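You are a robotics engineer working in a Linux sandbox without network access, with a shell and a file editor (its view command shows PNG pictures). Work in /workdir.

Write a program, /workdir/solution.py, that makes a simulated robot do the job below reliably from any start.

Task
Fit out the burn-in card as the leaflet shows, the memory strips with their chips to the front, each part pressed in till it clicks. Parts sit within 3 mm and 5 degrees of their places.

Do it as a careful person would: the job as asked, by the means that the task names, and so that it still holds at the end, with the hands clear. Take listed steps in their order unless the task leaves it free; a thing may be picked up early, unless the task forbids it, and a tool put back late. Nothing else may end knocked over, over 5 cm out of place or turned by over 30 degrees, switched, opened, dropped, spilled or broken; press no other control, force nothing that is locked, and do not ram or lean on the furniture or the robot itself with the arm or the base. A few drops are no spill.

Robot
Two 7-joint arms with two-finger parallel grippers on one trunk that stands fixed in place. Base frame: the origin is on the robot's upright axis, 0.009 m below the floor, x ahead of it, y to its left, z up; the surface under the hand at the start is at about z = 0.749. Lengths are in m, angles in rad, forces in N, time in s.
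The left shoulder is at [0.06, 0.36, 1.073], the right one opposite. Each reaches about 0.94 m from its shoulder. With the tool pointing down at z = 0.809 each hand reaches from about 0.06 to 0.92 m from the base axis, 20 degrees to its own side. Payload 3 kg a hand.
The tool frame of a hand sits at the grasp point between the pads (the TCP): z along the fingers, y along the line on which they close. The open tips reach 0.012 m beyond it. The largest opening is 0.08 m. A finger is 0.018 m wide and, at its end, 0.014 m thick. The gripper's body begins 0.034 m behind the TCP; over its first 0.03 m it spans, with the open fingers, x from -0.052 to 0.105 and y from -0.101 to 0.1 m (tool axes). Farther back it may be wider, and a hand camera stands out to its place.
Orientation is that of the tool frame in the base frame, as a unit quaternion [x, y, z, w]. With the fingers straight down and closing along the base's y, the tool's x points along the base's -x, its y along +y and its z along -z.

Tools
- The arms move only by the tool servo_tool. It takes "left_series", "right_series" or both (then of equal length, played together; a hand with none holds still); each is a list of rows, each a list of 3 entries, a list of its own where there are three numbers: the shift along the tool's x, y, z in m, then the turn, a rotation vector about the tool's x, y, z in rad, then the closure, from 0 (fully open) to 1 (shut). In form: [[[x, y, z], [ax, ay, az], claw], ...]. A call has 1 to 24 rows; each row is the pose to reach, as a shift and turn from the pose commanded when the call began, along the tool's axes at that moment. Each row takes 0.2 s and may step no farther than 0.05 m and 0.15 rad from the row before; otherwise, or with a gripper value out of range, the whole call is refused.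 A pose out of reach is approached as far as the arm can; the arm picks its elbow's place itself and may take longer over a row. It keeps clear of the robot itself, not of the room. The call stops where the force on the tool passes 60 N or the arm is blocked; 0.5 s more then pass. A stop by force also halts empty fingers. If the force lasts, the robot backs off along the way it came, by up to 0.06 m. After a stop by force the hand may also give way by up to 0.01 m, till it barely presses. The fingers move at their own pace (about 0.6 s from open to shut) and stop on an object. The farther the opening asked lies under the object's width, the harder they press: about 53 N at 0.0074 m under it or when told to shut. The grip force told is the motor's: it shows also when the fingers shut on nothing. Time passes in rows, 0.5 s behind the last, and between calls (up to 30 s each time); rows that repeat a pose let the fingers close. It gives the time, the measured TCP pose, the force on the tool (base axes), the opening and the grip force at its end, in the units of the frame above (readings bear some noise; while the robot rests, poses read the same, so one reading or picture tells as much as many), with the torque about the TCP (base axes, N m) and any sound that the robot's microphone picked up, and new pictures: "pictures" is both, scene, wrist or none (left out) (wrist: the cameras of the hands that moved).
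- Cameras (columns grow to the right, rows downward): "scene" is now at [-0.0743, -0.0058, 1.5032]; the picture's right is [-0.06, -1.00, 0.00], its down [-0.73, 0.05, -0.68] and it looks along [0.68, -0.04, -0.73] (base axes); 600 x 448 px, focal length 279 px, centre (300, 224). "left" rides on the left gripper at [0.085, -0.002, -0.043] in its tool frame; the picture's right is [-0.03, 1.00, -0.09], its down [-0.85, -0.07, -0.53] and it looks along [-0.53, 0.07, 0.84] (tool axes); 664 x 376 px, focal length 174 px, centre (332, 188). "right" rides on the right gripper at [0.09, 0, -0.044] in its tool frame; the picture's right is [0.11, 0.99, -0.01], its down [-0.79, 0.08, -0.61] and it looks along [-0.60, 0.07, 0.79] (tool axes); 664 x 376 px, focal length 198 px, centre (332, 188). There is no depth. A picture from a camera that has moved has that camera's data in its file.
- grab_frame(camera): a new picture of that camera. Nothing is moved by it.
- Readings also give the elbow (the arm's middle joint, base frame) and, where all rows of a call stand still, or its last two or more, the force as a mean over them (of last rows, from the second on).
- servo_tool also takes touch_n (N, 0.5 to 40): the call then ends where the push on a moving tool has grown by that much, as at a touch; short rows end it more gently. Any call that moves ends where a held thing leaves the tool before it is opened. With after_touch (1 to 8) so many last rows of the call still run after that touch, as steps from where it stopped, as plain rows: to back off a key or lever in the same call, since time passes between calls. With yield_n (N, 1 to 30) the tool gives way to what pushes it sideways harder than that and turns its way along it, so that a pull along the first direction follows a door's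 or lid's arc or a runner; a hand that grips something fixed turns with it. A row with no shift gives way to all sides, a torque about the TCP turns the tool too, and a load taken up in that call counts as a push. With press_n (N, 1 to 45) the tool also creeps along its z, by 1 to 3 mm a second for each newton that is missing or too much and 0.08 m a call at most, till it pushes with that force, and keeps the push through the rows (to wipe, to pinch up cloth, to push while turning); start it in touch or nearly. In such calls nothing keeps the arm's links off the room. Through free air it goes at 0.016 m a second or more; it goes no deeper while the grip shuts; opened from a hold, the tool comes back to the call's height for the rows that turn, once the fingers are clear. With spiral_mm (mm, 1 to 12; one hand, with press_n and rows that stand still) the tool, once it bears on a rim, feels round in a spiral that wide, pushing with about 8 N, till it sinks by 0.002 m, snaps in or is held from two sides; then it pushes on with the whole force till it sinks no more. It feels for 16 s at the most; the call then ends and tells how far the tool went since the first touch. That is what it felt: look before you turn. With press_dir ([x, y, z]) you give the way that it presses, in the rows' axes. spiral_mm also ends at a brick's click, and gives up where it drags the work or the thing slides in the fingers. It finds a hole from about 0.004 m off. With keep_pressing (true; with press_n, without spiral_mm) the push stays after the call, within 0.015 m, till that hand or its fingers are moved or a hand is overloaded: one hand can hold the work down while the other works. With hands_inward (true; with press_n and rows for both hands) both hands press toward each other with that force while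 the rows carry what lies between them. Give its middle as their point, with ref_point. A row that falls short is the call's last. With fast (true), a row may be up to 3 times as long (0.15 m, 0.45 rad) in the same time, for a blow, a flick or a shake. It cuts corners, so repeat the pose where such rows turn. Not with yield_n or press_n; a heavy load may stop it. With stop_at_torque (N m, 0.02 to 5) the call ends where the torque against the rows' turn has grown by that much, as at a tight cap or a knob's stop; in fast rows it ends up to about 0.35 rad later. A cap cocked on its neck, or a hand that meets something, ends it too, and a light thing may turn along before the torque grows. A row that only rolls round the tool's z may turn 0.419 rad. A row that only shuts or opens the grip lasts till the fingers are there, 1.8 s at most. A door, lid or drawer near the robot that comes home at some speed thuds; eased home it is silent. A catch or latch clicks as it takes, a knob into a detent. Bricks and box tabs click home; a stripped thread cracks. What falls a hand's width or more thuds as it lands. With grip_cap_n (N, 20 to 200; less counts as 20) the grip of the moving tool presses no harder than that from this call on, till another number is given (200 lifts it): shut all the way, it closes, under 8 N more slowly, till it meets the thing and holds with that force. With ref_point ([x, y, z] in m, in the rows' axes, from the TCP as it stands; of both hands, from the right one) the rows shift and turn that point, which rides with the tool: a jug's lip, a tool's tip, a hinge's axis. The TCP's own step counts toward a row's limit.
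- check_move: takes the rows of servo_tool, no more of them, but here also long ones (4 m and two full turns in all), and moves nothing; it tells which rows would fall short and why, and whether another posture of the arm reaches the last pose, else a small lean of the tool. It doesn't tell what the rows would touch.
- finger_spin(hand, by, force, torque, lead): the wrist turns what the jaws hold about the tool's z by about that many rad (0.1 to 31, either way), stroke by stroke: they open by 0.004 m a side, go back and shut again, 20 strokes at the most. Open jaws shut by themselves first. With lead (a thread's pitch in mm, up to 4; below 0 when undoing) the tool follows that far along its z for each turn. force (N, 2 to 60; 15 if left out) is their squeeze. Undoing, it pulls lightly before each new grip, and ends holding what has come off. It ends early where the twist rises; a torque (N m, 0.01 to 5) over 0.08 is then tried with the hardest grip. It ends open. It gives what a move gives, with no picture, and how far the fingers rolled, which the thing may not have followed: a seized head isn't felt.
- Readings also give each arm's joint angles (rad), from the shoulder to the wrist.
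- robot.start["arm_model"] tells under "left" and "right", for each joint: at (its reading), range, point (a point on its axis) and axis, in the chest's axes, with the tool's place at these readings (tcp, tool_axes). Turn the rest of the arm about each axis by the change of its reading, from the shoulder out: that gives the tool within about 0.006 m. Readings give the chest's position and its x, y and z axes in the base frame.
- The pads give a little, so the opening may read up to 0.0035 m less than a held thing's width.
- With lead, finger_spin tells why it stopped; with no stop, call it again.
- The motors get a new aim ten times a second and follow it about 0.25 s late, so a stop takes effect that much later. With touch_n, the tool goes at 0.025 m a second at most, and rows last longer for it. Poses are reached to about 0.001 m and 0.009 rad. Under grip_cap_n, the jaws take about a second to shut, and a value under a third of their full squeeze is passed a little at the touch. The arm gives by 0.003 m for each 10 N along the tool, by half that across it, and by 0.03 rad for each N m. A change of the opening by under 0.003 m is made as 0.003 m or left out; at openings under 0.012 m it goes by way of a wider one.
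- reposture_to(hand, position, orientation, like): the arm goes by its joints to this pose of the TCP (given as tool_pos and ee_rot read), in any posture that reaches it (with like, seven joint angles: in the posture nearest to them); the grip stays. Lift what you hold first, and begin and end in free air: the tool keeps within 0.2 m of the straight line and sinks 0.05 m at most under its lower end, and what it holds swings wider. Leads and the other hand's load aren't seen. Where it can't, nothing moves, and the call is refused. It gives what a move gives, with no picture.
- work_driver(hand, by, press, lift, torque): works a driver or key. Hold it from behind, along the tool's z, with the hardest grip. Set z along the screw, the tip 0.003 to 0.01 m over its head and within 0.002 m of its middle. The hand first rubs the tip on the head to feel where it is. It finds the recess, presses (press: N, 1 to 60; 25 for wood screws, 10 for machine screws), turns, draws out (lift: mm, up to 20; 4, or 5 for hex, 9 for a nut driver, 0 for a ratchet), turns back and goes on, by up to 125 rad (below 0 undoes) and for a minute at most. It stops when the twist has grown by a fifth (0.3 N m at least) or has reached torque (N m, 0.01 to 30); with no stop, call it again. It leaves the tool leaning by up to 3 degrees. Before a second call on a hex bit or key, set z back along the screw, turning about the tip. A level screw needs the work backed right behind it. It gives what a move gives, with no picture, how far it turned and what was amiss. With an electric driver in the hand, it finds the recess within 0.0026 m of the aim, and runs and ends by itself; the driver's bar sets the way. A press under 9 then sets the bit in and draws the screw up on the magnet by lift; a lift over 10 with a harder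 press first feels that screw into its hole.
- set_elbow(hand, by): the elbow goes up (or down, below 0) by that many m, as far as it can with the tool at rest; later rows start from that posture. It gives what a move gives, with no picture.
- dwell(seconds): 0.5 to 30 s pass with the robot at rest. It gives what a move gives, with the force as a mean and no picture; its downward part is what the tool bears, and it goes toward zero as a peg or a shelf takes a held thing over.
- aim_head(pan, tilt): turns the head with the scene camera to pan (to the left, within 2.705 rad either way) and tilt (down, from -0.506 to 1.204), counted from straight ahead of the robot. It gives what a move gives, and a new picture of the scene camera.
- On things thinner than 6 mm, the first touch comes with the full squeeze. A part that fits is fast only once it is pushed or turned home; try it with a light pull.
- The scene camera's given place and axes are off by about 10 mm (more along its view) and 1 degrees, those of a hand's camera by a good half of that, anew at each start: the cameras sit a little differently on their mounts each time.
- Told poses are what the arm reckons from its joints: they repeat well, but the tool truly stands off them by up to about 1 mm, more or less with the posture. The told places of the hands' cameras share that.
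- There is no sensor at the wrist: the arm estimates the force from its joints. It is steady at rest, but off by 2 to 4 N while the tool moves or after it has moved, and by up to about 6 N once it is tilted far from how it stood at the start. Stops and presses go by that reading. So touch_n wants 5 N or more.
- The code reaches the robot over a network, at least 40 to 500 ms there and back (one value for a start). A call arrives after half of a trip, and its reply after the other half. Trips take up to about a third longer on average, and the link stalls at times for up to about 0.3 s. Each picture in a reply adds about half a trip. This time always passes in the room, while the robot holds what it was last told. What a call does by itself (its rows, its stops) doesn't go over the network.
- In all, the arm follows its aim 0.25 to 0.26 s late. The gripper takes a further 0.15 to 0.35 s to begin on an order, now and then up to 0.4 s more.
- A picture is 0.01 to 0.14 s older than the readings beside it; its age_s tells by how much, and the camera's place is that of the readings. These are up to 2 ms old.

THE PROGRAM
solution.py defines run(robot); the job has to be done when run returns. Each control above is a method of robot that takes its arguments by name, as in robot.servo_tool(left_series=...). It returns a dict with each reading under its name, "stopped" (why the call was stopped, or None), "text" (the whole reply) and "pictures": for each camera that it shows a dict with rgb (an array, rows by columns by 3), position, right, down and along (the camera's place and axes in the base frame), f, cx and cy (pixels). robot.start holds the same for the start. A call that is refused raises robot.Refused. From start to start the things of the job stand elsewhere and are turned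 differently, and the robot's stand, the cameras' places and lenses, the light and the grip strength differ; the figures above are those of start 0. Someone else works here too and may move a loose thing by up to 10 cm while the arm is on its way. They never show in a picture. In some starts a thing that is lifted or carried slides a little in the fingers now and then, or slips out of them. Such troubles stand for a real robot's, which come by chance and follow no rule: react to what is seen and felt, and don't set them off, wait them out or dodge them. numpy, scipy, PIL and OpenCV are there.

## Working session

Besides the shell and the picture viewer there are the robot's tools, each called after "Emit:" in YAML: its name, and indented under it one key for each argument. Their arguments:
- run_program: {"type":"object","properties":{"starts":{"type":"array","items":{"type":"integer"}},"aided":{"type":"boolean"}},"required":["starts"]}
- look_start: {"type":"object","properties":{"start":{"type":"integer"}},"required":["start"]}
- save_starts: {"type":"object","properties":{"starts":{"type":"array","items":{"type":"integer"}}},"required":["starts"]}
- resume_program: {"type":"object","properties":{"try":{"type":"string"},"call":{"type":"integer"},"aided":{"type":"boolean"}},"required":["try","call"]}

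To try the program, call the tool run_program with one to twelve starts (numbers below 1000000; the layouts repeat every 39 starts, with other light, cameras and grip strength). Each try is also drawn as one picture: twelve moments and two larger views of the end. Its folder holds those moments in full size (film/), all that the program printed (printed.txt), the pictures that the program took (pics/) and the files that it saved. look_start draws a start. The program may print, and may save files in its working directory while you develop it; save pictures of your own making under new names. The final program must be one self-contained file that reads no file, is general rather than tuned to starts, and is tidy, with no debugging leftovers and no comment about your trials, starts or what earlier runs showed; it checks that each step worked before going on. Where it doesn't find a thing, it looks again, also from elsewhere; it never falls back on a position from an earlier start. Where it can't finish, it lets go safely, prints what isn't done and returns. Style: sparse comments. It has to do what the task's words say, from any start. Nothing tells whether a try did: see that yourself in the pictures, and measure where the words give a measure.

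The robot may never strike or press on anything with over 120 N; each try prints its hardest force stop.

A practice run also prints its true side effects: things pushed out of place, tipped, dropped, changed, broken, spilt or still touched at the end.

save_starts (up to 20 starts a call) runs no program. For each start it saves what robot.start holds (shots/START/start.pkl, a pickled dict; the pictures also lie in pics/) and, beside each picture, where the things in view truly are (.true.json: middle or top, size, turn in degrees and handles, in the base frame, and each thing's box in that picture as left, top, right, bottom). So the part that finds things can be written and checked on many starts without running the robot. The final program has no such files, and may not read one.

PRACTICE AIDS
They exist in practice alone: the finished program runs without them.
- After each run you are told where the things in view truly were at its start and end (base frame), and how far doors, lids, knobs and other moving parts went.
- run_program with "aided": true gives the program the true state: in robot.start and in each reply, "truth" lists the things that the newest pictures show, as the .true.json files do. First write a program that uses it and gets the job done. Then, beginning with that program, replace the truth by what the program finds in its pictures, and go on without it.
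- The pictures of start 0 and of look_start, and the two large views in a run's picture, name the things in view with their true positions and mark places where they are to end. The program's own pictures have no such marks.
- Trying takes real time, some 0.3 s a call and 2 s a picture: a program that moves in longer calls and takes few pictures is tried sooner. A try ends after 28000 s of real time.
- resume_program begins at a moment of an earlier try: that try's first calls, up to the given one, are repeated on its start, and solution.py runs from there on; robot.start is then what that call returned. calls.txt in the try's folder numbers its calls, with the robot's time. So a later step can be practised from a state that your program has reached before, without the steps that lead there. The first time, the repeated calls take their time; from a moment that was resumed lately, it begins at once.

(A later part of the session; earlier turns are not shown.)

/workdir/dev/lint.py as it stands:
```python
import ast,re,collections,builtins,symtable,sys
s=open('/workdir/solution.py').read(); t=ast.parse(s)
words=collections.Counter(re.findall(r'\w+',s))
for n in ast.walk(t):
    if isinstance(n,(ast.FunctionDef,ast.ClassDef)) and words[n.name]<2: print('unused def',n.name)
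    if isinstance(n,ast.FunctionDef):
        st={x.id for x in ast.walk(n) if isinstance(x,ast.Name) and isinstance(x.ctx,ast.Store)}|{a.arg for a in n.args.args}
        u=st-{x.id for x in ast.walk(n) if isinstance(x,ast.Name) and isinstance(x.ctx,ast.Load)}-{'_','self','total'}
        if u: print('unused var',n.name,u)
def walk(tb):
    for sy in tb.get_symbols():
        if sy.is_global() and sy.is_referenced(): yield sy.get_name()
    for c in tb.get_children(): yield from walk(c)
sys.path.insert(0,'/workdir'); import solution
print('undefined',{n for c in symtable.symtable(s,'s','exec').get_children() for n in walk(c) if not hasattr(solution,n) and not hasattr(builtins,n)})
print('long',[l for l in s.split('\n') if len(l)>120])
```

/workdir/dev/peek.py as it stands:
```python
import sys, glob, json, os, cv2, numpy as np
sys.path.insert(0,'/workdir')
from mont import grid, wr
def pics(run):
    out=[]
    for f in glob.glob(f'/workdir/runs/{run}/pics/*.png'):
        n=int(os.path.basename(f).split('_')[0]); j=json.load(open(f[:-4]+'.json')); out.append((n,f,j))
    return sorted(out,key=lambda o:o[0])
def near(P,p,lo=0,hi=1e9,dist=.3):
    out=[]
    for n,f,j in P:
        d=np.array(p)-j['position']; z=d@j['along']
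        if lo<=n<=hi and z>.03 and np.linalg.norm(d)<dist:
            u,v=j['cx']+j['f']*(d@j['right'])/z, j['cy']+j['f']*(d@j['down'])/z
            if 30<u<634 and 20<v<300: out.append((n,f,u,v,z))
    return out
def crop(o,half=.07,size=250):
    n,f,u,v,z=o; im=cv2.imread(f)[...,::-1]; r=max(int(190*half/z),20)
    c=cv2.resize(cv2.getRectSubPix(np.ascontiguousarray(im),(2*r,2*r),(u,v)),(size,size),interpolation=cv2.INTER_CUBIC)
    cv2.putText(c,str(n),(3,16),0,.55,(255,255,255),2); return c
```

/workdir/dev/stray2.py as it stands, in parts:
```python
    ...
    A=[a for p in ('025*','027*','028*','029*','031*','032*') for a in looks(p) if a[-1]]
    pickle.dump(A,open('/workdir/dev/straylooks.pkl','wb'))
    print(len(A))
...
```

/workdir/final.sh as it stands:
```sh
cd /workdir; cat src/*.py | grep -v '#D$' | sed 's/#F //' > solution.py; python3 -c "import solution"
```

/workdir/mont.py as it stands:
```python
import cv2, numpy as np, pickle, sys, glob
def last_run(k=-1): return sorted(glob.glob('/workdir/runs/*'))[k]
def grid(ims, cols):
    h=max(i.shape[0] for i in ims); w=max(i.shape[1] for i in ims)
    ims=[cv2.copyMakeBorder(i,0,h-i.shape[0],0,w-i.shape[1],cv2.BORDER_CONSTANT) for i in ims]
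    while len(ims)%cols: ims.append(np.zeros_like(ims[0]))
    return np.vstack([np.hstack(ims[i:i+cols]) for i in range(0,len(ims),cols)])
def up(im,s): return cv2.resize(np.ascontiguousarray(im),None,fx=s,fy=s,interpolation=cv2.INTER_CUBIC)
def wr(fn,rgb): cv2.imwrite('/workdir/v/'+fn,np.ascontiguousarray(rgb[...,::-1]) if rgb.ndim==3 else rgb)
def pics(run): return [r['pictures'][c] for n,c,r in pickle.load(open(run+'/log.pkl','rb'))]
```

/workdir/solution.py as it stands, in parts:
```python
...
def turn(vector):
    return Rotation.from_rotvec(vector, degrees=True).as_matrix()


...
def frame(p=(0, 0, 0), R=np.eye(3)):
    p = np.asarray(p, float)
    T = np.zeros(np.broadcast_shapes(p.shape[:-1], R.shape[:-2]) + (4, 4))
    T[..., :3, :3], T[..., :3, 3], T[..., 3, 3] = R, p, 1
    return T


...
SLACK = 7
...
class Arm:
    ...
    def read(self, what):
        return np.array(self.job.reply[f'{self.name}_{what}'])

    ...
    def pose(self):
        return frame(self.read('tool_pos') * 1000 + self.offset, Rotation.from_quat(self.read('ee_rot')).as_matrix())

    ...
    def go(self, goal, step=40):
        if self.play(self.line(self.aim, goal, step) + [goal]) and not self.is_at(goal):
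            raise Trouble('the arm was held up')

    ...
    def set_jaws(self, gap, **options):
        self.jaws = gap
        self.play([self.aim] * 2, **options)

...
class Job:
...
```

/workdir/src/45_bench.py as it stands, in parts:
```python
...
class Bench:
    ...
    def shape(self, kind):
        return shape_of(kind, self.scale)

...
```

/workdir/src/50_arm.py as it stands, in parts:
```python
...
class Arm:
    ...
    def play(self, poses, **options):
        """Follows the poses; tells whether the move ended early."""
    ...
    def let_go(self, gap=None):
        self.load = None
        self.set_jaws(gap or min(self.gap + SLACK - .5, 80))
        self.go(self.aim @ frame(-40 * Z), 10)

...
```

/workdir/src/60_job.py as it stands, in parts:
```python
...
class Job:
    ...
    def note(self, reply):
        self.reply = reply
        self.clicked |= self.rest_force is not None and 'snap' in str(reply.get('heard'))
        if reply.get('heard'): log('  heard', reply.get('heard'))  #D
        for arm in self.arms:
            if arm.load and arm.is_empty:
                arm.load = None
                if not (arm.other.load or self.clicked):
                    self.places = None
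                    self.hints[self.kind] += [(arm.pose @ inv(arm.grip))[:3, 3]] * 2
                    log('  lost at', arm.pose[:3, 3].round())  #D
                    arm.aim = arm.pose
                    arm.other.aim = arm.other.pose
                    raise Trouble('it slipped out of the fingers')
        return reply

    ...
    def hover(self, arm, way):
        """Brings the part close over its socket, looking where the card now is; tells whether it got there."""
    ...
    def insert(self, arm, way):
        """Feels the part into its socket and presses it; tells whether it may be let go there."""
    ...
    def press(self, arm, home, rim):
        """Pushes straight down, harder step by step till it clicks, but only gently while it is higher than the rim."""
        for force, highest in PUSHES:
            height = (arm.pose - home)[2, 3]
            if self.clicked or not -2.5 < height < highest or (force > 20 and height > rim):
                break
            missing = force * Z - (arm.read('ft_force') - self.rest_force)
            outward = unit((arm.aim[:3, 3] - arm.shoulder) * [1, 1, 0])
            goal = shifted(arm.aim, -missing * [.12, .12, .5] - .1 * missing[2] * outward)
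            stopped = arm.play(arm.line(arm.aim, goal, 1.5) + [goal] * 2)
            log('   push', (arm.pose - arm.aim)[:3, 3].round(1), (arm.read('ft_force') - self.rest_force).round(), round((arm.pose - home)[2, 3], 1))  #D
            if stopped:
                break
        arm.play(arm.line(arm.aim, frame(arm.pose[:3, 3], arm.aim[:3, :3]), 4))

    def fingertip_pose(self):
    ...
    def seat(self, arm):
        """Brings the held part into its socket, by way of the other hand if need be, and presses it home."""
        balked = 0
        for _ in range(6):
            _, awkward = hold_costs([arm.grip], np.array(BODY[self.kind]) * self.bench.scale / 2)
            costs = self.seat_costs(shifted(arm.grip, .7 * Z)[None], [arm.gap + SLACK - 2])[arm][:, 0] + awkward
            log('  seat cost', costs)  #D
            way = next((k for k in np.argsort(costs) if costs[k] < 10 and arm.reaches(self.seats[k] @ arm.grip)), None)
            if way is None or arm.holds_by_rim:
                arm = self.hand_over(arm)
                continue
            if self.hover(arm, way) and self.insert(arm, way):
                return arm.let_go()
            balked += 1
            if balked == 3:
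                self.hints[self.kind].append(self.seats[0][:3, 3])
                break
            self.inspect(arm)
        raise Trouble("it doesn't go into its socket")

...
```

View /workdir/v/a.png

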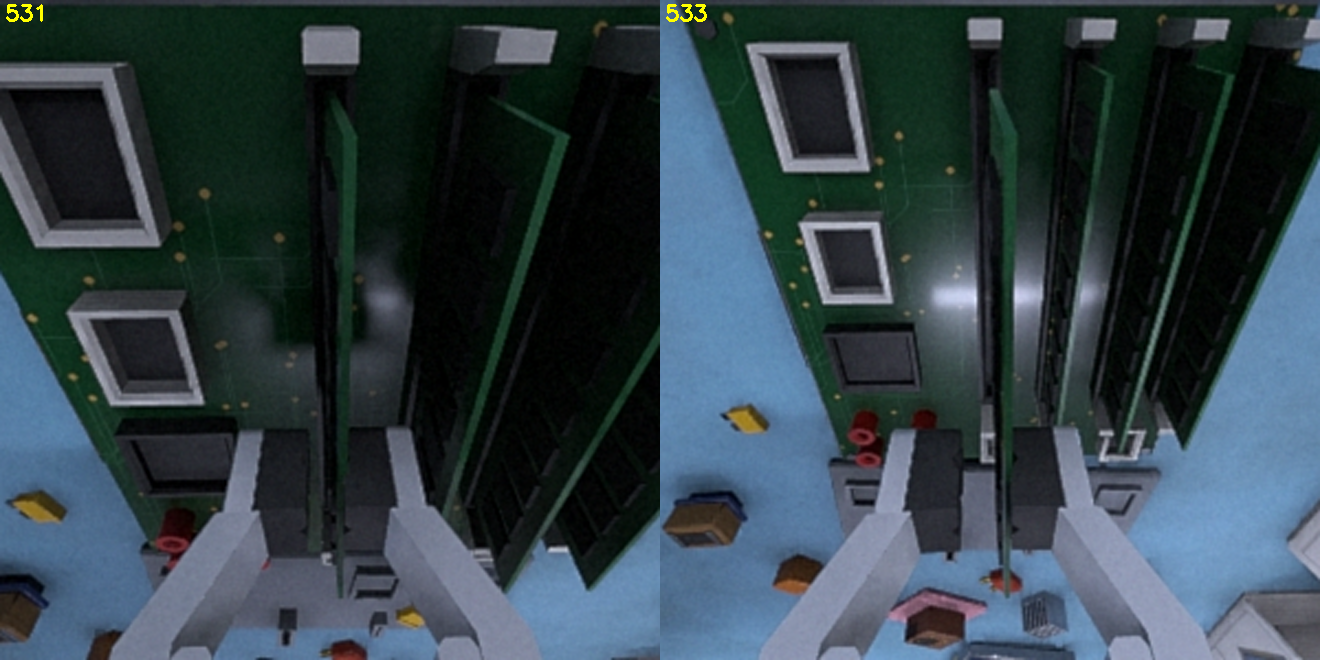

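```bash
cd /workdir; grep -h "closed 2\.[0-9]" runs/04[5-9]*/log.txt runs/050*/log.txt 2>/dev/null | head -30; grep -h "heard" runs/*/log.txt | sort | uniq -c; bash final.sh; cat > /tmp/tail.py <<'E'


def run(robot):
    job = Job(robot)
    job.kind = 'strip'
    arm = job.arms[1]
    def show(tag):
        r = job.reply
        g = robot.grab_frame(camera='left')
        print('==', tag, r['time_s'], r.get('stopped'), r.get('heard'), arm.pose[:3, 3].round(1), round(arm.gap, 2), arm.read('grasp_force'), arm.read('ft_force'),
          [(t['centre'], t['yaw'], t['tilt']) for t in g.get('truth', []) if t['name'] == 'memory strip' and t['centre'][0] < .716], [(t['centre'], t['yaw']) for t in g.get('truth', []) if 'card' in t['name']])
    show('start')
    arm.set_jaws(10.3)
    show('10')
    arm.set_jaws(10.3)
    show('10')
    T = arm.aim
    for a in (7, -7, 0):
        arm.go(T @ frame(R=turn(Z * a)))
        show(f'twist {a}')
    arm.go(arm.aim @ frame(-40 * Z), 10)
    show('up')
E
cat /tmp/tail.py >> solution.py
```

```text
  closed 2.3 1.9 21.9 [0.4 1.8 0.7]
  closed 2.3 1.9 22.2 [-0.1 0.2 -0.2]
  closed 2.3 1.9 22.1 [1. -0.2 0.6]
  closed 2.3 1.9 22.4 [0.6 0.4 0.9]
      4   heard pop
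    660   heard snap
     13   heard thud
      2   heard thud, thud
```

Emit:
resume_program:
  try: "051_start36"
  call: 480
  aided: true

```text
start 36: the program ran to its end; ended at 788 s after 13 calls; force stops 0; side effects: none; picture: runs/053_start36/film.png
truly, at the start (base frame, m): memory strip middle [0.65, 0.269, 0.766], turned -17.0 degrees; memory strip middle [0.644, 0.249, 0.766], turned 163.0 degrees; memory strip middle [0.637, 0.227, 0.766], turned 163.0 degrees; memory strip middle [0.63, 0.206, 0.766], turned 163.0 degrees; flash carrier middle [0.57, -0.138, 0.756], turned 13.0 degrees; flash carrier middle [0.856, -0.216, 0.756], turned -106.0 degrees; heat sink middle [0.803, -0.28, 0.756], turned -40.0 degrees; orange relay middle [0.612, -0.226, 0.754], turned -131.0 degrees; blade fuse middle [0.786, -0.142, 0.754], turned -39.0 degrees; blade fuse middle [0.599, -0.055, 0.748], turned 113.0 degrees; bias link middle [0.894, -0.077, 0.75], turned -3.0 degrees; bias link middle [0.759, -0.235, 0.75], turned 125.0 degrees; cube sensor middle [0.602, 0.349, 0.762], turned -96.0 degrees; memory strip holder middle [0.64, 0.237, 0.754], turned -107.0 degrees; clamp thumb nut middle [0.661, 0.341, 0.761], turned -96.0 degrees; round sensor middle [0.608, 0.402, 0.767], turned -96.0 degrees
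truly, at the end (base frame, m): memory strip middle [0.728, 0.067, 0.776], turned -81.0 degrees; memory strip middle [0.705, 0.063, 0.776], turned -81.0 degrees; memory strip middle [0.751, 0.07, 0.775], turned -81.0 degrees; memory strip middle [0.774, 0.074, 0.775], turned -81.0 degrees; flash carrier middle [0.57, -0.138, 0.756], turned 13.0 degrees; flash carrier middle [0.856, -0.216, 0.756], turned -106.0 degrees; heat sink middle [0.803, -0.28, 0.756], turned -40.0 degrees; orange relay middle [0.612, -0.226, 0.754], turned -131.0 degrees; blade fuse middle [0.786, -0.142, 0.754], turned -39.0 degrees; blade fuse middle [0.599, -0.055, 0.748], turned 113.0 degrees; bias link middle [0.507, 0.014, 0.75], turned 149.0 degrees; bias link middle [0.759, -0.235, 0.75], turned 125.0 degrees; burn-in card middle [0.713, 0.043, 0.762], turned -81.0 degrees; plug holder middle [0.736, -0.129, 0.753], turned -87.0 degrees; memory strip holder middle [0.64, 0.234, 0.754], turned -108.0 degrees; spacer sleeve middle [0.722, 0.335, 0.788], turned -96.0 degrees
== start 779.2 None None [705.3  53.4 790.3] 7.2 0.1 [ 0.1 -1.1  0.6] [([0.705, 0.063, 0.776], -81.0, 4)] [([0.713, 0.043, 0.762], -81.0)]
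== 10 781.0 None None [705.2  53.4 790.2] 10.1 0.1 [-0.7 -0.7  0.5] [([0.706, 0.063, 0.776], -81.0, 7)] [([0.713, 0.043, 0.762], -81.0)]
== 10 782.1 None None [705.2  53.4 790.2] 10.1 0.0 [-0.7 -0.8  0.4] [([0.706, 0.063, 0.776], -81.0, 7)] [([0.713, 0.043, 0.762], -81.0)]
== twist 7 783.3 None None [705.8  53.7 790.3] 10.1 0.0 [-0.1  0.3  0.8] [([0.705, 0.063, 0.776], -81.0, 1)] [([0.713, 0.043, 0.762], -81.0)]
== twist -7 784.7 None None [705.6  53.6 790.1] 10.1 0.1 [0.  0.9 0.2] [([0.705, 0.063, 0.776], -81.0, 1)] [([0.713, 0.043, 0.762], -81.0)]
== twist 0 785.9 None None [705.6  53.5 790.3] 10.1 0.1 [-0.2  0.8 -0.4] [([0.705, 0.063, 0.776], -81.0, 1)] [([0.713, 0.043, 0.762], -81.0)]
== up 787.7 None None [705.8  53.7 829.9] 10.1 0.0 [ 0.5 -0.6 -0.4] [([0.705, 0.063, 0.776], -81.0, 1)] [([0.713, 0.043, 0.762], -81.0)]
```

```bash
cd /workdir && grep -B7 -A4 "heard pop" runs/*/log.txt | cut -c1-200; bash final.sh; sed -i 's/    arm.set_jaws(10.3)/    pass/; s/for a in (7, -7, 0)/for a in (2, -2, 4, -4, 5.5, -5.5, 7, -7, 0)/' /tmp/tail.py; cat /tmp/tail.py >> solution.py
```

```text
runs/022_start4/log.txt-TROUBLE it can't be made out in the fingers
runs/022_start4/log.txt-strip (-22, 45, 8.1) t 525.2
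runs/022_start4/log.txt-  strip [-0.2 -1. -2.1 -0. 0. 0.4] 0.75 off [-0.8 -0.1 0.9] yaw -0 tilt 1/0
runs/022_start4/log.txt-  pick left 0.8 w 2 tilt 0 grip [0. 0. 8.] off [-0.8 -0.1 0.9] yaw -0 tilt 1/0
runs/022_start4/log.txt-  confirm [0.97 0.2 -0.03 0.57] 0.49
runs/022_start4/log.txt-  down False 0.0 [-1. 0.9 0.3]
runs/022_start4/log.txt-  closed 2.4 2.4 24.1 [-5.2 1.6 1.2]
runs/022_start4/log.txt:  heard pop
runs/022_start4/log.txt-  change 0.0
runs/022_start4/log.txt-  seat cost [0.57]
runs/022_start4/log.txt-  track [-0.19 -0.01 -0.23 -0.01] [0.54 0.54 0.56]
runs/022_start4/log.txt-  track [-0. -0.12 -0.03 0.03] [0.56 0.56 0.56]
--
runs/025_start17/log.txt-  locate [656.78 83.55 756.97] 0.27 off [1.1 21.4 11.] yaw 10 tilt 15/17
runs/025_start17/log.txt-  strip [-0.5 -0.5 -1.2 -0. 0. 0.3] 0.39 off [3.9 -43.8 -0.8] yaw -1 tilt 2/0
runs/025_start17/log.txt-  strip [-0.4 -0.5 -1.5 -0. 0. -0.3] 0.43 off [4.1 -44.6 -0.6] yaw -0 tilt 1/0
runs/025_start17/log.txt-  pick left 5.8 w 2 tilt 0 grip [0. 0. 8.] off [3.9 -43.8 -0.8] yaw -1 tilt 2/0
runs/025_start17/log.txt-  confirm [0.81 0.18 -0.01 0.31] 0.4
runs/025_start17/log.txt-  down True -3.0 [-2.5 -1.4 0.9]
runs/025_start17/log.txt-  closed 2.4 2.4 23.9 [-4.9 -1.4 1.]
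runs/025_start17/log.txt:  heard pop
runs/025_start17/log.txt-  change 0.0
runs/025_start17/log.txt-  seat cost [0.63]
runs/025_start17/log.txt-  track [0.28 -0.03 0.16 -0.19] [0.52 0.52 0.51]
runs/025_start17/log.txt-  track [-0. -0.01 0.13 -0.06] [0.46 0.46 0.46]
--
runs/031_start53/log.txt-holder [719.14 -125.7 732.27] 0.48 28
runs/031_start53/log.txt-leads [([686.0, -154.0], 0.23), ([924.0, -11.0], 0.37), ([645.0, -156.0], 0.33), ([792.0, 304.0], 0.25), ([706.0, 55.0], 0.4), ([738.0, 109.0], 0.34), ([657.0, -155.0], 0.24),
runs/031_start53/log.txt-  locate [675.55 35.34 764.2] 0.58 off [0.4 -0.3 -1.2] yaw 5 tilt 84/82
runs/031_start53/log.txt-  pick right 12.6 w 28 tilt 15 grip [19. 0. -12.] off [0.4 -0.3 -1.2] yaw 5 tilt 84/82
runs/031_start53/log.txt-  confirm [0.22 -0.44 0.07 -0.66] 0.66
runs/031_start53/log.txt-  down True -3.0 [0.6 -2.9 4.6]
runs/031_start53/log.txt-  closed 28.0 29.2 42.1 [3.4 -2.4 4.4]
runs/031_start53/log.txt:  heard pop
runs/031_start53/log.txt-  seat cost [inf inf]
runs/031_start53/log.txt-  meeting [0. 0. 55.] [2.0, 1.1, None, 2.0, 1.1, None] [0. 0. 10.] [0. 0. -1.]
runs/031_start53/log.txt-  offer right [-3.2 1.7 -0.1 -0.4 -0.1 -0.8] 0.66 off [-0.2 0.3 -3.] yaw 5 tilt 56/47
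runs/031_start53/log.txt-  taker 1.0 w 28 [0. 0. 8.] [0. 0. -1.]
--
runs/035_start24/log.txt-  track [-0.92 -0.31 0.46 0.15] [0.53 0.51 0.39 0.53]
runs/035_start24/log.txt-  track [0. -0.01 -0.04 -0.] [0.46 0.48 0.46 0.48]
runs/035_start24/log.txt-  touch (0, 0) [-1.5 0.6 -0.2 0.2 -0.1 -0.1] [-2.4 1.2 0.9] 
runs/035_start24/log.txt-   push [-0.5 0. 4.8] [-2. 2. 10.] -0.7
runs/035_start24/log.txt-   push [0.5 -0.9 9.9] [-2. 2. 18.] -0.8
runs/035_start24/log.txt-  heard snap
runs/035_start24/log.txt-   push [1.6 -1.6 15.] [-3. 2. 26.] -0.8
runs/035_start24/log.txt:  heard pop
runs/035_start24/log.txt-  pressed True [-1.9 0.8 -0.4 0.1 -0.3 0.1]
runs/035_start24/log.txt-  fitted 
runs/035_start24/log.txt-link (77, -64, 9.5) t 2129.8
runs/035_start24/log.txt-  locate [505.99 -77.79 741.36] 0.94 
```

Emit:
resume_program:
  try: "051_start36"
  call: 480
  aided: true

```text
start 36: the program ran to its end; ended at 794 s after 23 calls; force stops 0; side effects: none; picture: runs/054_start36/film.png
truly, at the start (base frame, m): memory strip middle [0.65, 0.269, 0.766], turned -17.0 degrees; memory strip middle [0.644, 0.249, 0.766], turned 163.0 degrees; memory strip middle [0.637, 0.227, 0.766], turned 163.0 degrees; memory strip middle [0.63, 0.206, 0.766], turned 163.0 degrees; flash carrier middle [0.57, -0.138, 0.756], turned 13.0 degrees; flash carrier middle [0.856, -0.216, 0.756], turned -106.0 degrees; heat sink middle [0.803, -0.28, 0.756], turned -40.0 degrees; orange relay middle [0.612, -0.226, 0.754], turned -131.0 degrees; blade fuse middle [0.786, -0.142, 0.754], turned -39.0 degrees; blade fuse middle [0.599, -0.055, 0.748], turned 113.0 degrees; bias link middle [0.894, -0.077, 0.75], turned -3.0 degrees; bias link middle [0.759, -0.235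, 0.75], turned 125.0 degrees; cube sensor middle [0.602, 0.349, 0.762], turned -96.0 degrees; memory strip holder middle [0.64, 0.237, 0.754], turned -107.0 degrees; clamp thumb nut middle [0.661, 0.341, 0.761], turned -96.0 degrees; round sensor middle [0.608, 0.402, 0.767], turned -96.0 degrees
truly, at the end (base frame, m): memory strip middle [0.756, 0.068, 0.775], turned -82.0 degrees; memory strip middle [0.721, 0.063, 0.776], turned -82.0 degrees; memory strip middle [0.769, 0.07, 0.775], turned -82.0 degrees; memory strip middle [0.792, 0.073, 0.775], turned -83.0 degrees; flash carrier middle [0.57, -0.138, 0.756], turned 13.0 degrees; flash carrier middle [0.856, -0.216, 0.756], turned -106.0 degrees; heat sink middle [0.803, -0.28, 0.756], turned -40.0 degrees; orange relay middle [0.612, -0.226, 0.754], turned -131.0 degrees; blade fuse middle [0.786, -0.142, 0.754], turned -39.0 degrees; blade fuse middle [0.599, -0.055, 0.748], turned 113.0 degrees; bias link middle [0.507, 0.014, 0.75], turned 149.0 degrees; bias link middle [0.759, -0.235, 0.75], turned 125.0 degrees; burn-in card middle [0.73, 0.043, 0.762], turned -82.0 degrees; plug holder middle [0.736, -0.129, 0.753], turned -87.0 degrees; memory strip holder middle [0.64, 0.234, 0.754], turned -108.0 degrees; spacer sleeve middle [0.722, 0.335, 0.788], turned -96.0 degrees
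== start 779.2 None None [705.3  53.4 790.3] 7.2 0.1 [ 0.1 -1.1  0.6] [([0.705, 0.063, 0.776], -81.0, 4)] [([0.713, 0.043, 0.762], -81.0)]
== 10 779.2 None None [705.3  53.4 790.3] 7.2 0.1 [ 0.1 -1.1  0.6] [([0.705, 0.063, 0.776], -81.0, 4)] [([0.713, 0.043, 0.762], -81.0)]
== 10 779.2 None None [705.3  53.4 790.3] 7.2 0.1 [ 0.1 -1.1  0.6] [([0.705, 0.063, 0.776], -81.0, 4)] [([0.713, 0.043, 0.762], -81.0)]
== twist 2 781.3 None None [697.9  50.  790.4] 77.8 0.0 [-22.6  -0.2   7.8] [] [([0.73, 0.043, 0.762], -82.0)]
== twist -2 782.5 None None [698.   47.3 790.2] 77.8 0.1 [-21.2  -5.2   5.7] [] [([0.73, 0.043, 0.762], -82.0)]
== twist 4 783.7 None None [697.5  51.8 790. ] 77.8 0.1 [-24.3   0.9   6.6] [] [([0.73, 0.043, 0.762], -82.0)]
== twist -4 785.1 None None [698.1  45.7 789.9] 78.1 0.0 [-18.3  -8.4   3.9] [] [([0.73, 0.043, 0.762], -82.0)]
== twist 5.5 786.4 None None [697.7  52.6 789.8] 77.4 0.1 [-25.9   4.8   7.7] [] [([0.73, 0.043, 0.762], -82.0)]
== twist -5.5 787.8 None None [698.3  44.5 790. ] 78.1 0.1 [-16.  -11.8   2.7] [] [([0.73, 0.043, 0.762], -82.0)]
== twist 7 789.2 None None [698.6  53.9 790.3] 77.4 0.0 [-25.7   6.3   9.3] [] [([0.73, 0.043, 0.762], -82.0)]
== twist -7 790.6 None None [699.8  44.  790.7] 78.5 0.1 [-12.6 -13.9   4. ] [] [([0.73, 0.043, 0.762], -82.0)]
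== twist 0 791.8 None None [700.4  49.4 790.7] 78.8 0.0 [-12.   -5.9   4.2] [] [([0.73, 0.043, 0.762], -82.0)]
== up 793.6 None None [706.   53.6 830.2] 79.9 0.1 [ 0.9  0.7 -0.6] [] [([0.73, 0.043, 0.762], -82.0)]
```

```bash
cd /workdir && bash final.sh; sed -i 's/^    pass/    arm.jaws = 7.2/' /tmp/tail.py; cat /tmp/tail.py; cat /tmp/tail.py >> solution.py; grep -n "def crowding" -A24 src/45_bench.py
```

```text
def run(robot):
    job = Job(robot)
    job.kind = 'strip'
    arm = job.arms[1]
    def show(tag):
        r = job.reply
        g = robot.grab_frame(camera='left')
        print('==', tag, r['time_s'], r.get('stopped'), r.get('heard'), arm.pose[:3, 3].round(1), round(arm.gap, 2), arm.read('grasp_force'), arm.read('ft_force'),
          [(t['centre'], t['yaw'], t['tilt']) for t in g.get('truth', []) if t['name'] == 'memory strip' and t['centre'][0] < .716], [(t['centre'], t['yaw']) for t in g.get('truth', []) if 'card' in t['name']])
    show('start')
    arm.jaws = 7.2
    show('10')
    arm.jaws = 7.2
    show('10')
    T = arm.aim
    for a in (2, -2, 4, -4, 5.5, -5.5, 7, -7, 0):
        arm.go(T @ frame(R=turn(Z * a)))
        show(f'twist {a}')
    arm.go(arm.aim @ frame(-40 * Z), 10)
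    show('up')
83:    def crowding(self, poses, gap):
84-        """A cost for how near the hand comes to things in each pose; endless where it would hit them."""
85-        costs = []
86-        for chunk in np.split(poses, range(200, len(poses), 200)):
87-            fingers, body = (apply(chunk, points) for points in hand_points(round(gap)))
88-            hits = (self.exact.depth(fingers).max(1) > .5) | (self.near.depth(body).max(1) > 0)
89-            hits |= body[..., 2].min(1) < self.table + 3
90-            closeness = np.clip(self.wide.depth(body).max(1), 0, 12)
91-            k = np.flatnonzero(~hits & (closeness > 8))
92-            hits[k] = self.near.depth(apply(chunk[k], hand_points(0, 6)[1])).max(1) > 0
93-            cost = np.clip(self.near.depth(fingers), 0, 6).sum(1) / 120
94-            cost += np.clip(self.seen.depth(fingers), 0, 8).sum(1) / 25
95-            costs += list(np.where(hits, np.inf, cost + closeness / 8))
96-        return np.array(costs)
97-
98-    def tightness(self, poses, gap):
99-        """A cost for poses in which the fingertips only just miss a known solid."""
100-        beside = Relief(*AREA, cv2.dilate(self.exact.heights, None))
101-        return np.clip(beside.depth(apply(poses, fingertips(gap))).max(1, initial=0) - .5, 0, 4)
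102-
103-    def ways_out(self, shape, T):
104-        """The best shifts, each with its cost, by which the part at T might slide into the open."""
105-        ground = Relief(*AREA, np.maximum(self.exact.heights, self.seen.heights))
106-        body = skin([apply(T, shape.corners)], 3)
107-        lengths = (16, 32, 55) if shape.is_long and self.is_on_card(T) else [min(np.ptp(shape.corners), 55)]
```

Emit:
resume_program:
  try: "051_start36"
  call: 480
  aided: true

```text
start 36: the program ran to its end; ended at 793 s after 23 calls; force stops 0; side effects: none; picture: runs/055_start36/film.png
truly, at the start (base frame, m): memory strip middle [0.65, 0.269, 0.766], turned -17.0 degrees; memory strip middle [0.644, 0.249, 0.766], turned 163.0 degrees; memory strip middle [0.637, 0.227, 0.766], turned 163.0 degrees; memory strip middle [0.63, 0.206, 0.766], turned 163.0 degrees; flash carrier middle [0.57, -0.138, 0.756], turned 13.0 degrees; flash carrier middle [0.856, -0.216, 0.756], turned -106.0 degrees; heat sink middle [0.803, -0.28, 0.756], turned -40.0 degrees; orange relay middle [0.612, -0.226, 0.754], turned -131.0 degrees; blade fuse middle [0.786, -0.142, 0.754], turned -39.0 degrees; blade fuse middle [0.599, -0.055, 0.748], turned 113.0 degrees; bias link middle [0.894, -0.077, 0.75], turned -3.0 degrees; bias link middle [0.759, -0.235, 0.75], turned 125.0 degrees; cube sensor middle [0.602, 0.349, 0.762], turned -96.0 degrees; memory strip holder middle [0.64, 0.237, 0.754], turned -107.0 degrees; clamp thumb nut middle [0.661, 0.341, 0.761], turned -96.0 degrees; round sensor middle [0.608, 0.402, 0.767], turned -96.0 degrees
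truly, at the end (base frame, m): memory strip middle [0.728, 0.067, 0.776], turned -81.0 degrees; memory strip middle [0.704, 0.063, 0.776], turned -81.0 degrees; memory strip middle [0.751, 0.07, 0.775], turned -81.0 degrees; memory strip middle [0.774, 0.074, 0.775], turned -81.0 degrees; flash carrier middle [0.57, -0.138, 0.756], turned 13.0 degrees; flash carrier middle [0.856, -0.216, 0.756], turned -106.0 degrees; heat sink middle [0.803, -0.28, 0.756], turned -40.0 degrees; orange relay middle [0.612, -0.226, 0.754], turned -131.0 degrees; blade fuse middle [0.786, -0.142, 0.754], turned -39.0 degrees; blade fuse middle [0.599, -0.055, 0.748], turned 113.0 degrees; bias link middle [0.507, 0.014, 0.75], turned 149.0 degrees; bias link middle [0.759, -0.235, 0.75], turned 125.0 degrees; burn-in card middle [0.713, 0.043, 0.762], turned -81.0 degrees; plug holder middle [0.736, -0.129, 0.753], turned -87.0 degrees; memory strip holder middle [0.64, 0.234, 0.754], turned -108.0 degrees; spacer sleeve middle [0.722, 0.335, 0.788], turned -96.0 degrees
== start 779.2 None None [705.3  53.4 790.3] 7.2 0.1 [ 0.1 -1.1  0.6] [([0.705, 0.063, 0.776], -81.0, 4)] [([0.713, 0.043, 0.762], -81.0)]
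== 10 779.2 None None [705.3  53.4 790.3] 7.2 0.1 [ 0.1 -1.1  0.6] [([0.705, 0.063, 0.776], -81.0, 4)] [([0.713, 0.043, 0.762], -81.0)]
== 10 779.2 None None [705.3  53.4 790.3] 7.2 0.1 [ 0.1 -1.1  0.6] [([0.705, 0.063, 0.776], -81.0, 4)] [([0.713, 0.043, 0.762], -81.0)]
== twist 2 780.8 None None [705.4  53.6 790.5] 7.2 0.7 [-0.4 -0.6  1.3] [([0.705, 0.063, 0.776], -81.0, 4)] [([0.713, 0.043, 0.762], -81.0)]
== twist -2 782.0 None None [705.4  53.4 790.7] 7.2 0.0 [ 0.8 -0.4  0.1] [([0.705, 0.063, 0.776], -81.0, 2)] [([0.713, 0.043, 0.762], -81.0)]
== twist 4 783.1 None None [705.3  53.6 790.6] 7.2 0.1 [0.  0.6 0.9] [([0.705, 0.063, 0.776], -81.0, 2)] [([0.713, 0.043, 0.762], -81.0)]
== twist -4 784.5 None None [705.5  53.3 789.6] 7.2 0.0 [0.7 0.  0.4] [([0.705, 0.063, 0.776], -81.0, 2)] [([0.713, 0.043, 0.762], -81.0)]
== twist 5.5 785.9 None None [705.8  53.1 789.9] 7.2 0.1 [-0.4  0.6 -0.1] [([0.705, 0.063, 0.776], -81.0, 1)] [([0.713, 0.043, 0.762], -81.0)]
== twist -5.5 787.3 None None [705.4  52.9 790.2] 7.2 0.1 [1.2 0.4 0.8] [([0.705, 0.063, 0.776], -81.0, 1)] [([0.713, 0.043, 0.762], -81.0)]
== twist 7 788.7 None None [705.3  53.  790.4] 7.2 0.0 [0.2 0.5 0. ] [([0.704, 0.063, 0.776], -81.0, 0)] [([0.713, 0.043, 0.762], -81.0)]
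== twist -7 790.0 None None [705.5  53.3 790.2] 7.2 0.0 [-1.   0.5  0.3] [([0.704, 0.063, 0.776], -81.0, 0)] [([0.713, 0.043, 0.762], -81.0)]
== twist 0 791.2 None None [705.5  53.1 790.6] 7.2 0.0 [ 0.7 -0.3 -0.2] [([0.704, 0.063, 0.776], -81.0, 0)] [([0.713, 0.043, 0.762], -81.0)]
== up 793.0 None None [705.9  53.5 829.6] 7.2 0.1 [0.5 0.9 0.5] [([0.704, 0.063, 0.776], -81.0, 0)] [([0.713, 0.043, 0.762], -81.0)]
```

```bash
cd /workdir && cat dev/ed.py | head -30; cat > /tmp/e.py <<'E'
def sub(f, a, b):
    s = open(f).read(); assert s.count(a) == 1, (s.count(a), a); open(f, 'w').write(s.replace(a, b))
J, A = '/workdir/src/60_job.py', '/workdir/src/50_arm.py'
sub(J, """        self.clicked |= self.rest_force is not None and 'snap' in str(reply.get('heard'))
""", """        for sound in str(reply.get('heard')).split(', ') if self.rest_force is not None else ():
            self.clicked = {'snap': True, 'pop': False}.get(sound, self.clicked)
""")
sub(J, """frame(arm.pose[:3, 3], arm.aim[:3, :3]), 4))
""", """frame(arm.pose[:3, 3] - Z, arm.aim[:3, :3]), 4))

    def release(self, arm):
        \"\"\"Lets go of the part in its socket; tells whether it stayed. If it came along, it is gripped again.\"\"\"
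        clicked = self.clicked
        arm.let_go()
        if clicked and not self.clicked:
            arm.set_jaws(0)
            arm.load = None if arm.is_empty else self.shape
        return not arm.load
""")
sub(J, """            if self.hover(arm, way) and self.insert(arm, way):
                return arm.let_go()
""", """            if self.hover(arm, way) and self.insert(arm, way) and self.release(arm):
                return
""")
sub(A, """        self.load = None
        self.set_jaws(gap or min(self.gap + SLACK - .5, 80))
""", """        self.load, thin = None, self.load and self.gap < 3
        self.set_jaws(gap or min(self.gap + SLACK - .5, 80))
        if thin:  # a slight twist frees what clings to a pad
            self.play(self.aim @ frame(R=turn(np.outer((3, 3, 3, -3, -3, -3, 0), Z))))
""")
E
python3 /tmp/e.py; grep -n "^def frame" -A10 src/10_geometry.py; bash final.sh; python3 dev/lint.py; python3 -c "
from solution import *
print((np.eye(4) @ frame(R=turn(np.outer((3, 3, 3, -3, -3, -3, 0), Z)))).shape)"; grep -h "heard" runs/*/printed.txt | head -3
```

```text
def sub(f, a, b):
    import glob
    f = glob.glob(f'/workdir/src/{f}*')[0]
    s = open(f).read(); assert s.count(a) == 1, (f, s.count(a), a); open(f, 'w').write(s.replace(a, b))
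def between(f, a, b, new):
    import glob
    f = glob.glob(f'/workdir/src/{f}*')[0]
    s = open(f).read(); assert s.count(a) == 1, (f, s.count(a), a)
    i = s.index(a); k = s.index(b, i + 1) if b else len(s)
    open(f, 'w').write(s[:i] + new + s[k:])
38:def frame(p=(0, 0, 0), R=np.eye(3)):
39-    p = np.asarray(p, float)
40-    T = np.zeros(np.broadcast_shapes(p.shape[:-1], R.shape[:-2]) + (4, 4))
41-    T[..., :3, :3], T[..., :3, 3], T[..., 3, 3] = R, p, 1
42-    return T
43-
44-
45-def inv(T):
46-    return np.linalg.inv(T)
47-
48-
undefined set()
long []
(7, 4, 4)
press45 right 135.8 at [623.1  10.  793.2] err [ 0.3 -0.4 -1.7] [-0.  -0.1 -0.1] F [-11.0, -12.2, 45.4] op 0.0263 53.0 ['left_mean force: [0.93, -1.78, 0.25]', 'right_mean force: [-10.12, -10.91, 42.72]', 'heard: snap', 'stops so far: 4, the hardest at 70 N']
push12 left 20.5 at [741.9  54.1 792.5] err [ 2.2 -1.2  8.4] [-0.1 -0.6  0. ] F [1.2, -1.5, 11.4] op 0.0017 53.3 ['heard: snap']
push12 left 42.2 at [717.6  54.2 792.5] err [ 1.5 -0.5  6.2] [-0.2 -0.4 -0.1] F [-0.2, -1.5, 12.7] op 0.0017 52.9 ['heard: snap']
```

View /workdir/runs/051_start38/film.png

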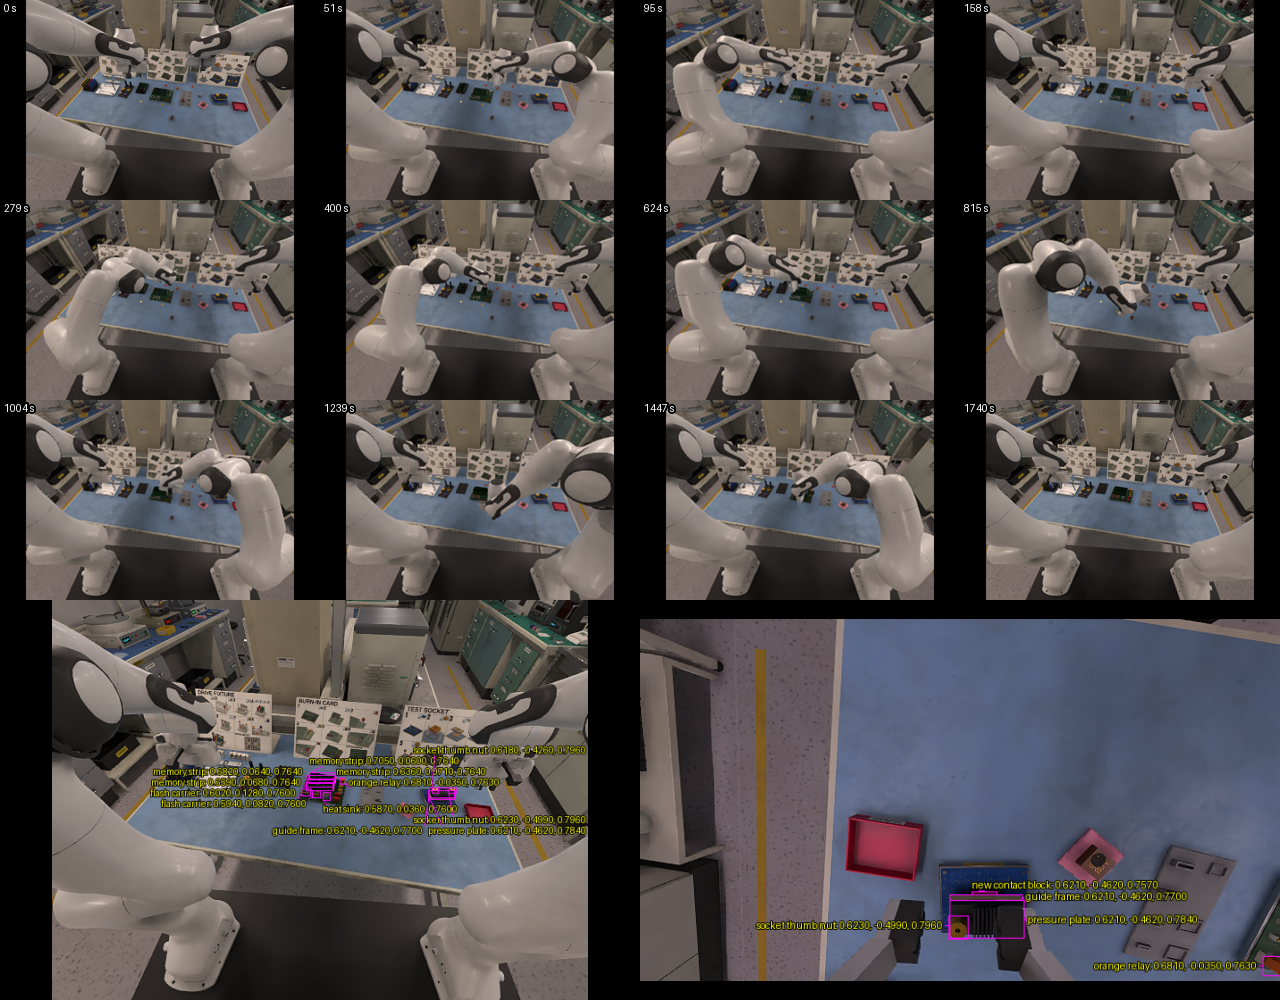

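```bash
cd /workdir && cat > dev/last.py <<'E'
import sys; sys.path.insert(0,'/workdir/dev')
from peek import *
ims=[]
for run in sys.argv[1:]:
    P=pics(run); n,f,j=P[-2]
    im=cv2.imread(f)[...,::-1].copy(); cv2.putText(im,run,(5,20),0,.7,(255,255,0),2); ims.append(im)
    e=cv2.imread(sorted(glob.glob(f'/workdir/runs/{run}/film/11_*'))[0])[...,::-1]
    h,w=e.shape[:2]; c=e[int(h*.36):int(h*.60),int(w*.34):int(w*.66)]
    ims.append(cv2.resize(np.ascontiguousarray(c),(664,376),interpolation=cv2.INTER_CUBIC))
wr('a.png',grid(ims,2))
E
python3 dev/last.py 051_start38
```

```text
(no output)
```

View /workdir/v/a.png

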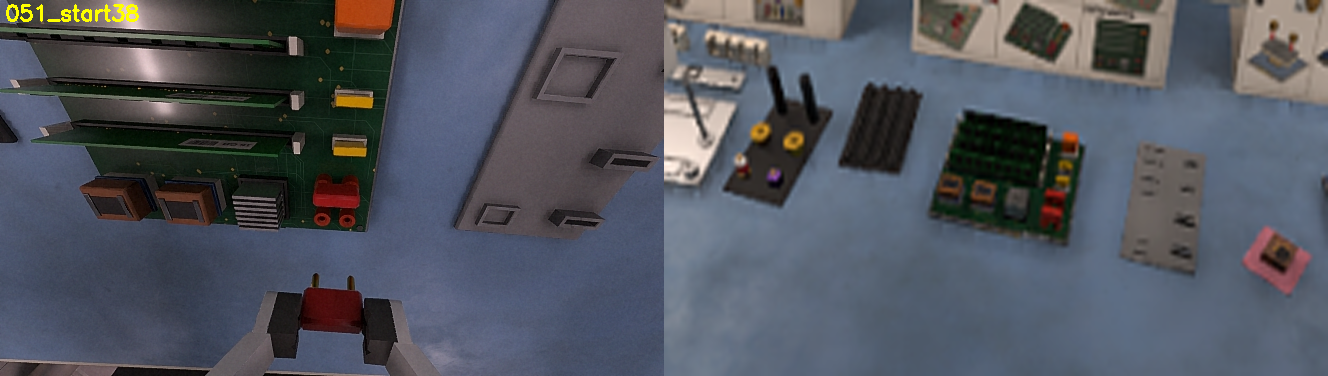

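```bash
cd /workdir && bash final.sh && python3 dev/lint.py && tail -22 solution.py && md5sum solution.py
```

```text
undefined set()
long []
                step()
                return True
            except (Trouble, self.robot.Refused, *DEGENERATE_FITS) as trouble:
                print(f'Setback with the {self.kind}: {trouble}.')
        return False


def run(robot):
    job = Job(robot)
    sockets = [(kind, mouth) for kind, mouths in STEPS for mouth in mouths]
    job.kind, job.mouth = sockets[0]
    if job.persist(job.set_up, 3):
        job.persist(job.make_room, 3)
        for job.kind, (job.mouth, *_) in STEPS[1:]:
            job.persist(job.bring_forward, 5)
        for job.kind, job.mouth in sockets:
            if not job.persist(job.fit, ATTEMPTS):
                break
    left = [kind for kind, _ in sockets[len(job.bench.fitted):]]
    job.persist(job.stand_clear, 3)
    print(f'Not fitted: {", ".join(left)}.' if left else 'All parts have clicked in.')

3c42f070dc0892ff1f23fcef32d8f48f  solution.py
```

Emit:
run_program:
  starts: [1001,1012,1023,1034]

```text
start 1001: the simulator could not run this start; take another

start 1012: the simulator could not run this start; take another

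start 1023: the simulator could not run this start; take another

start 1034: the simulator could not run this start; take another
```

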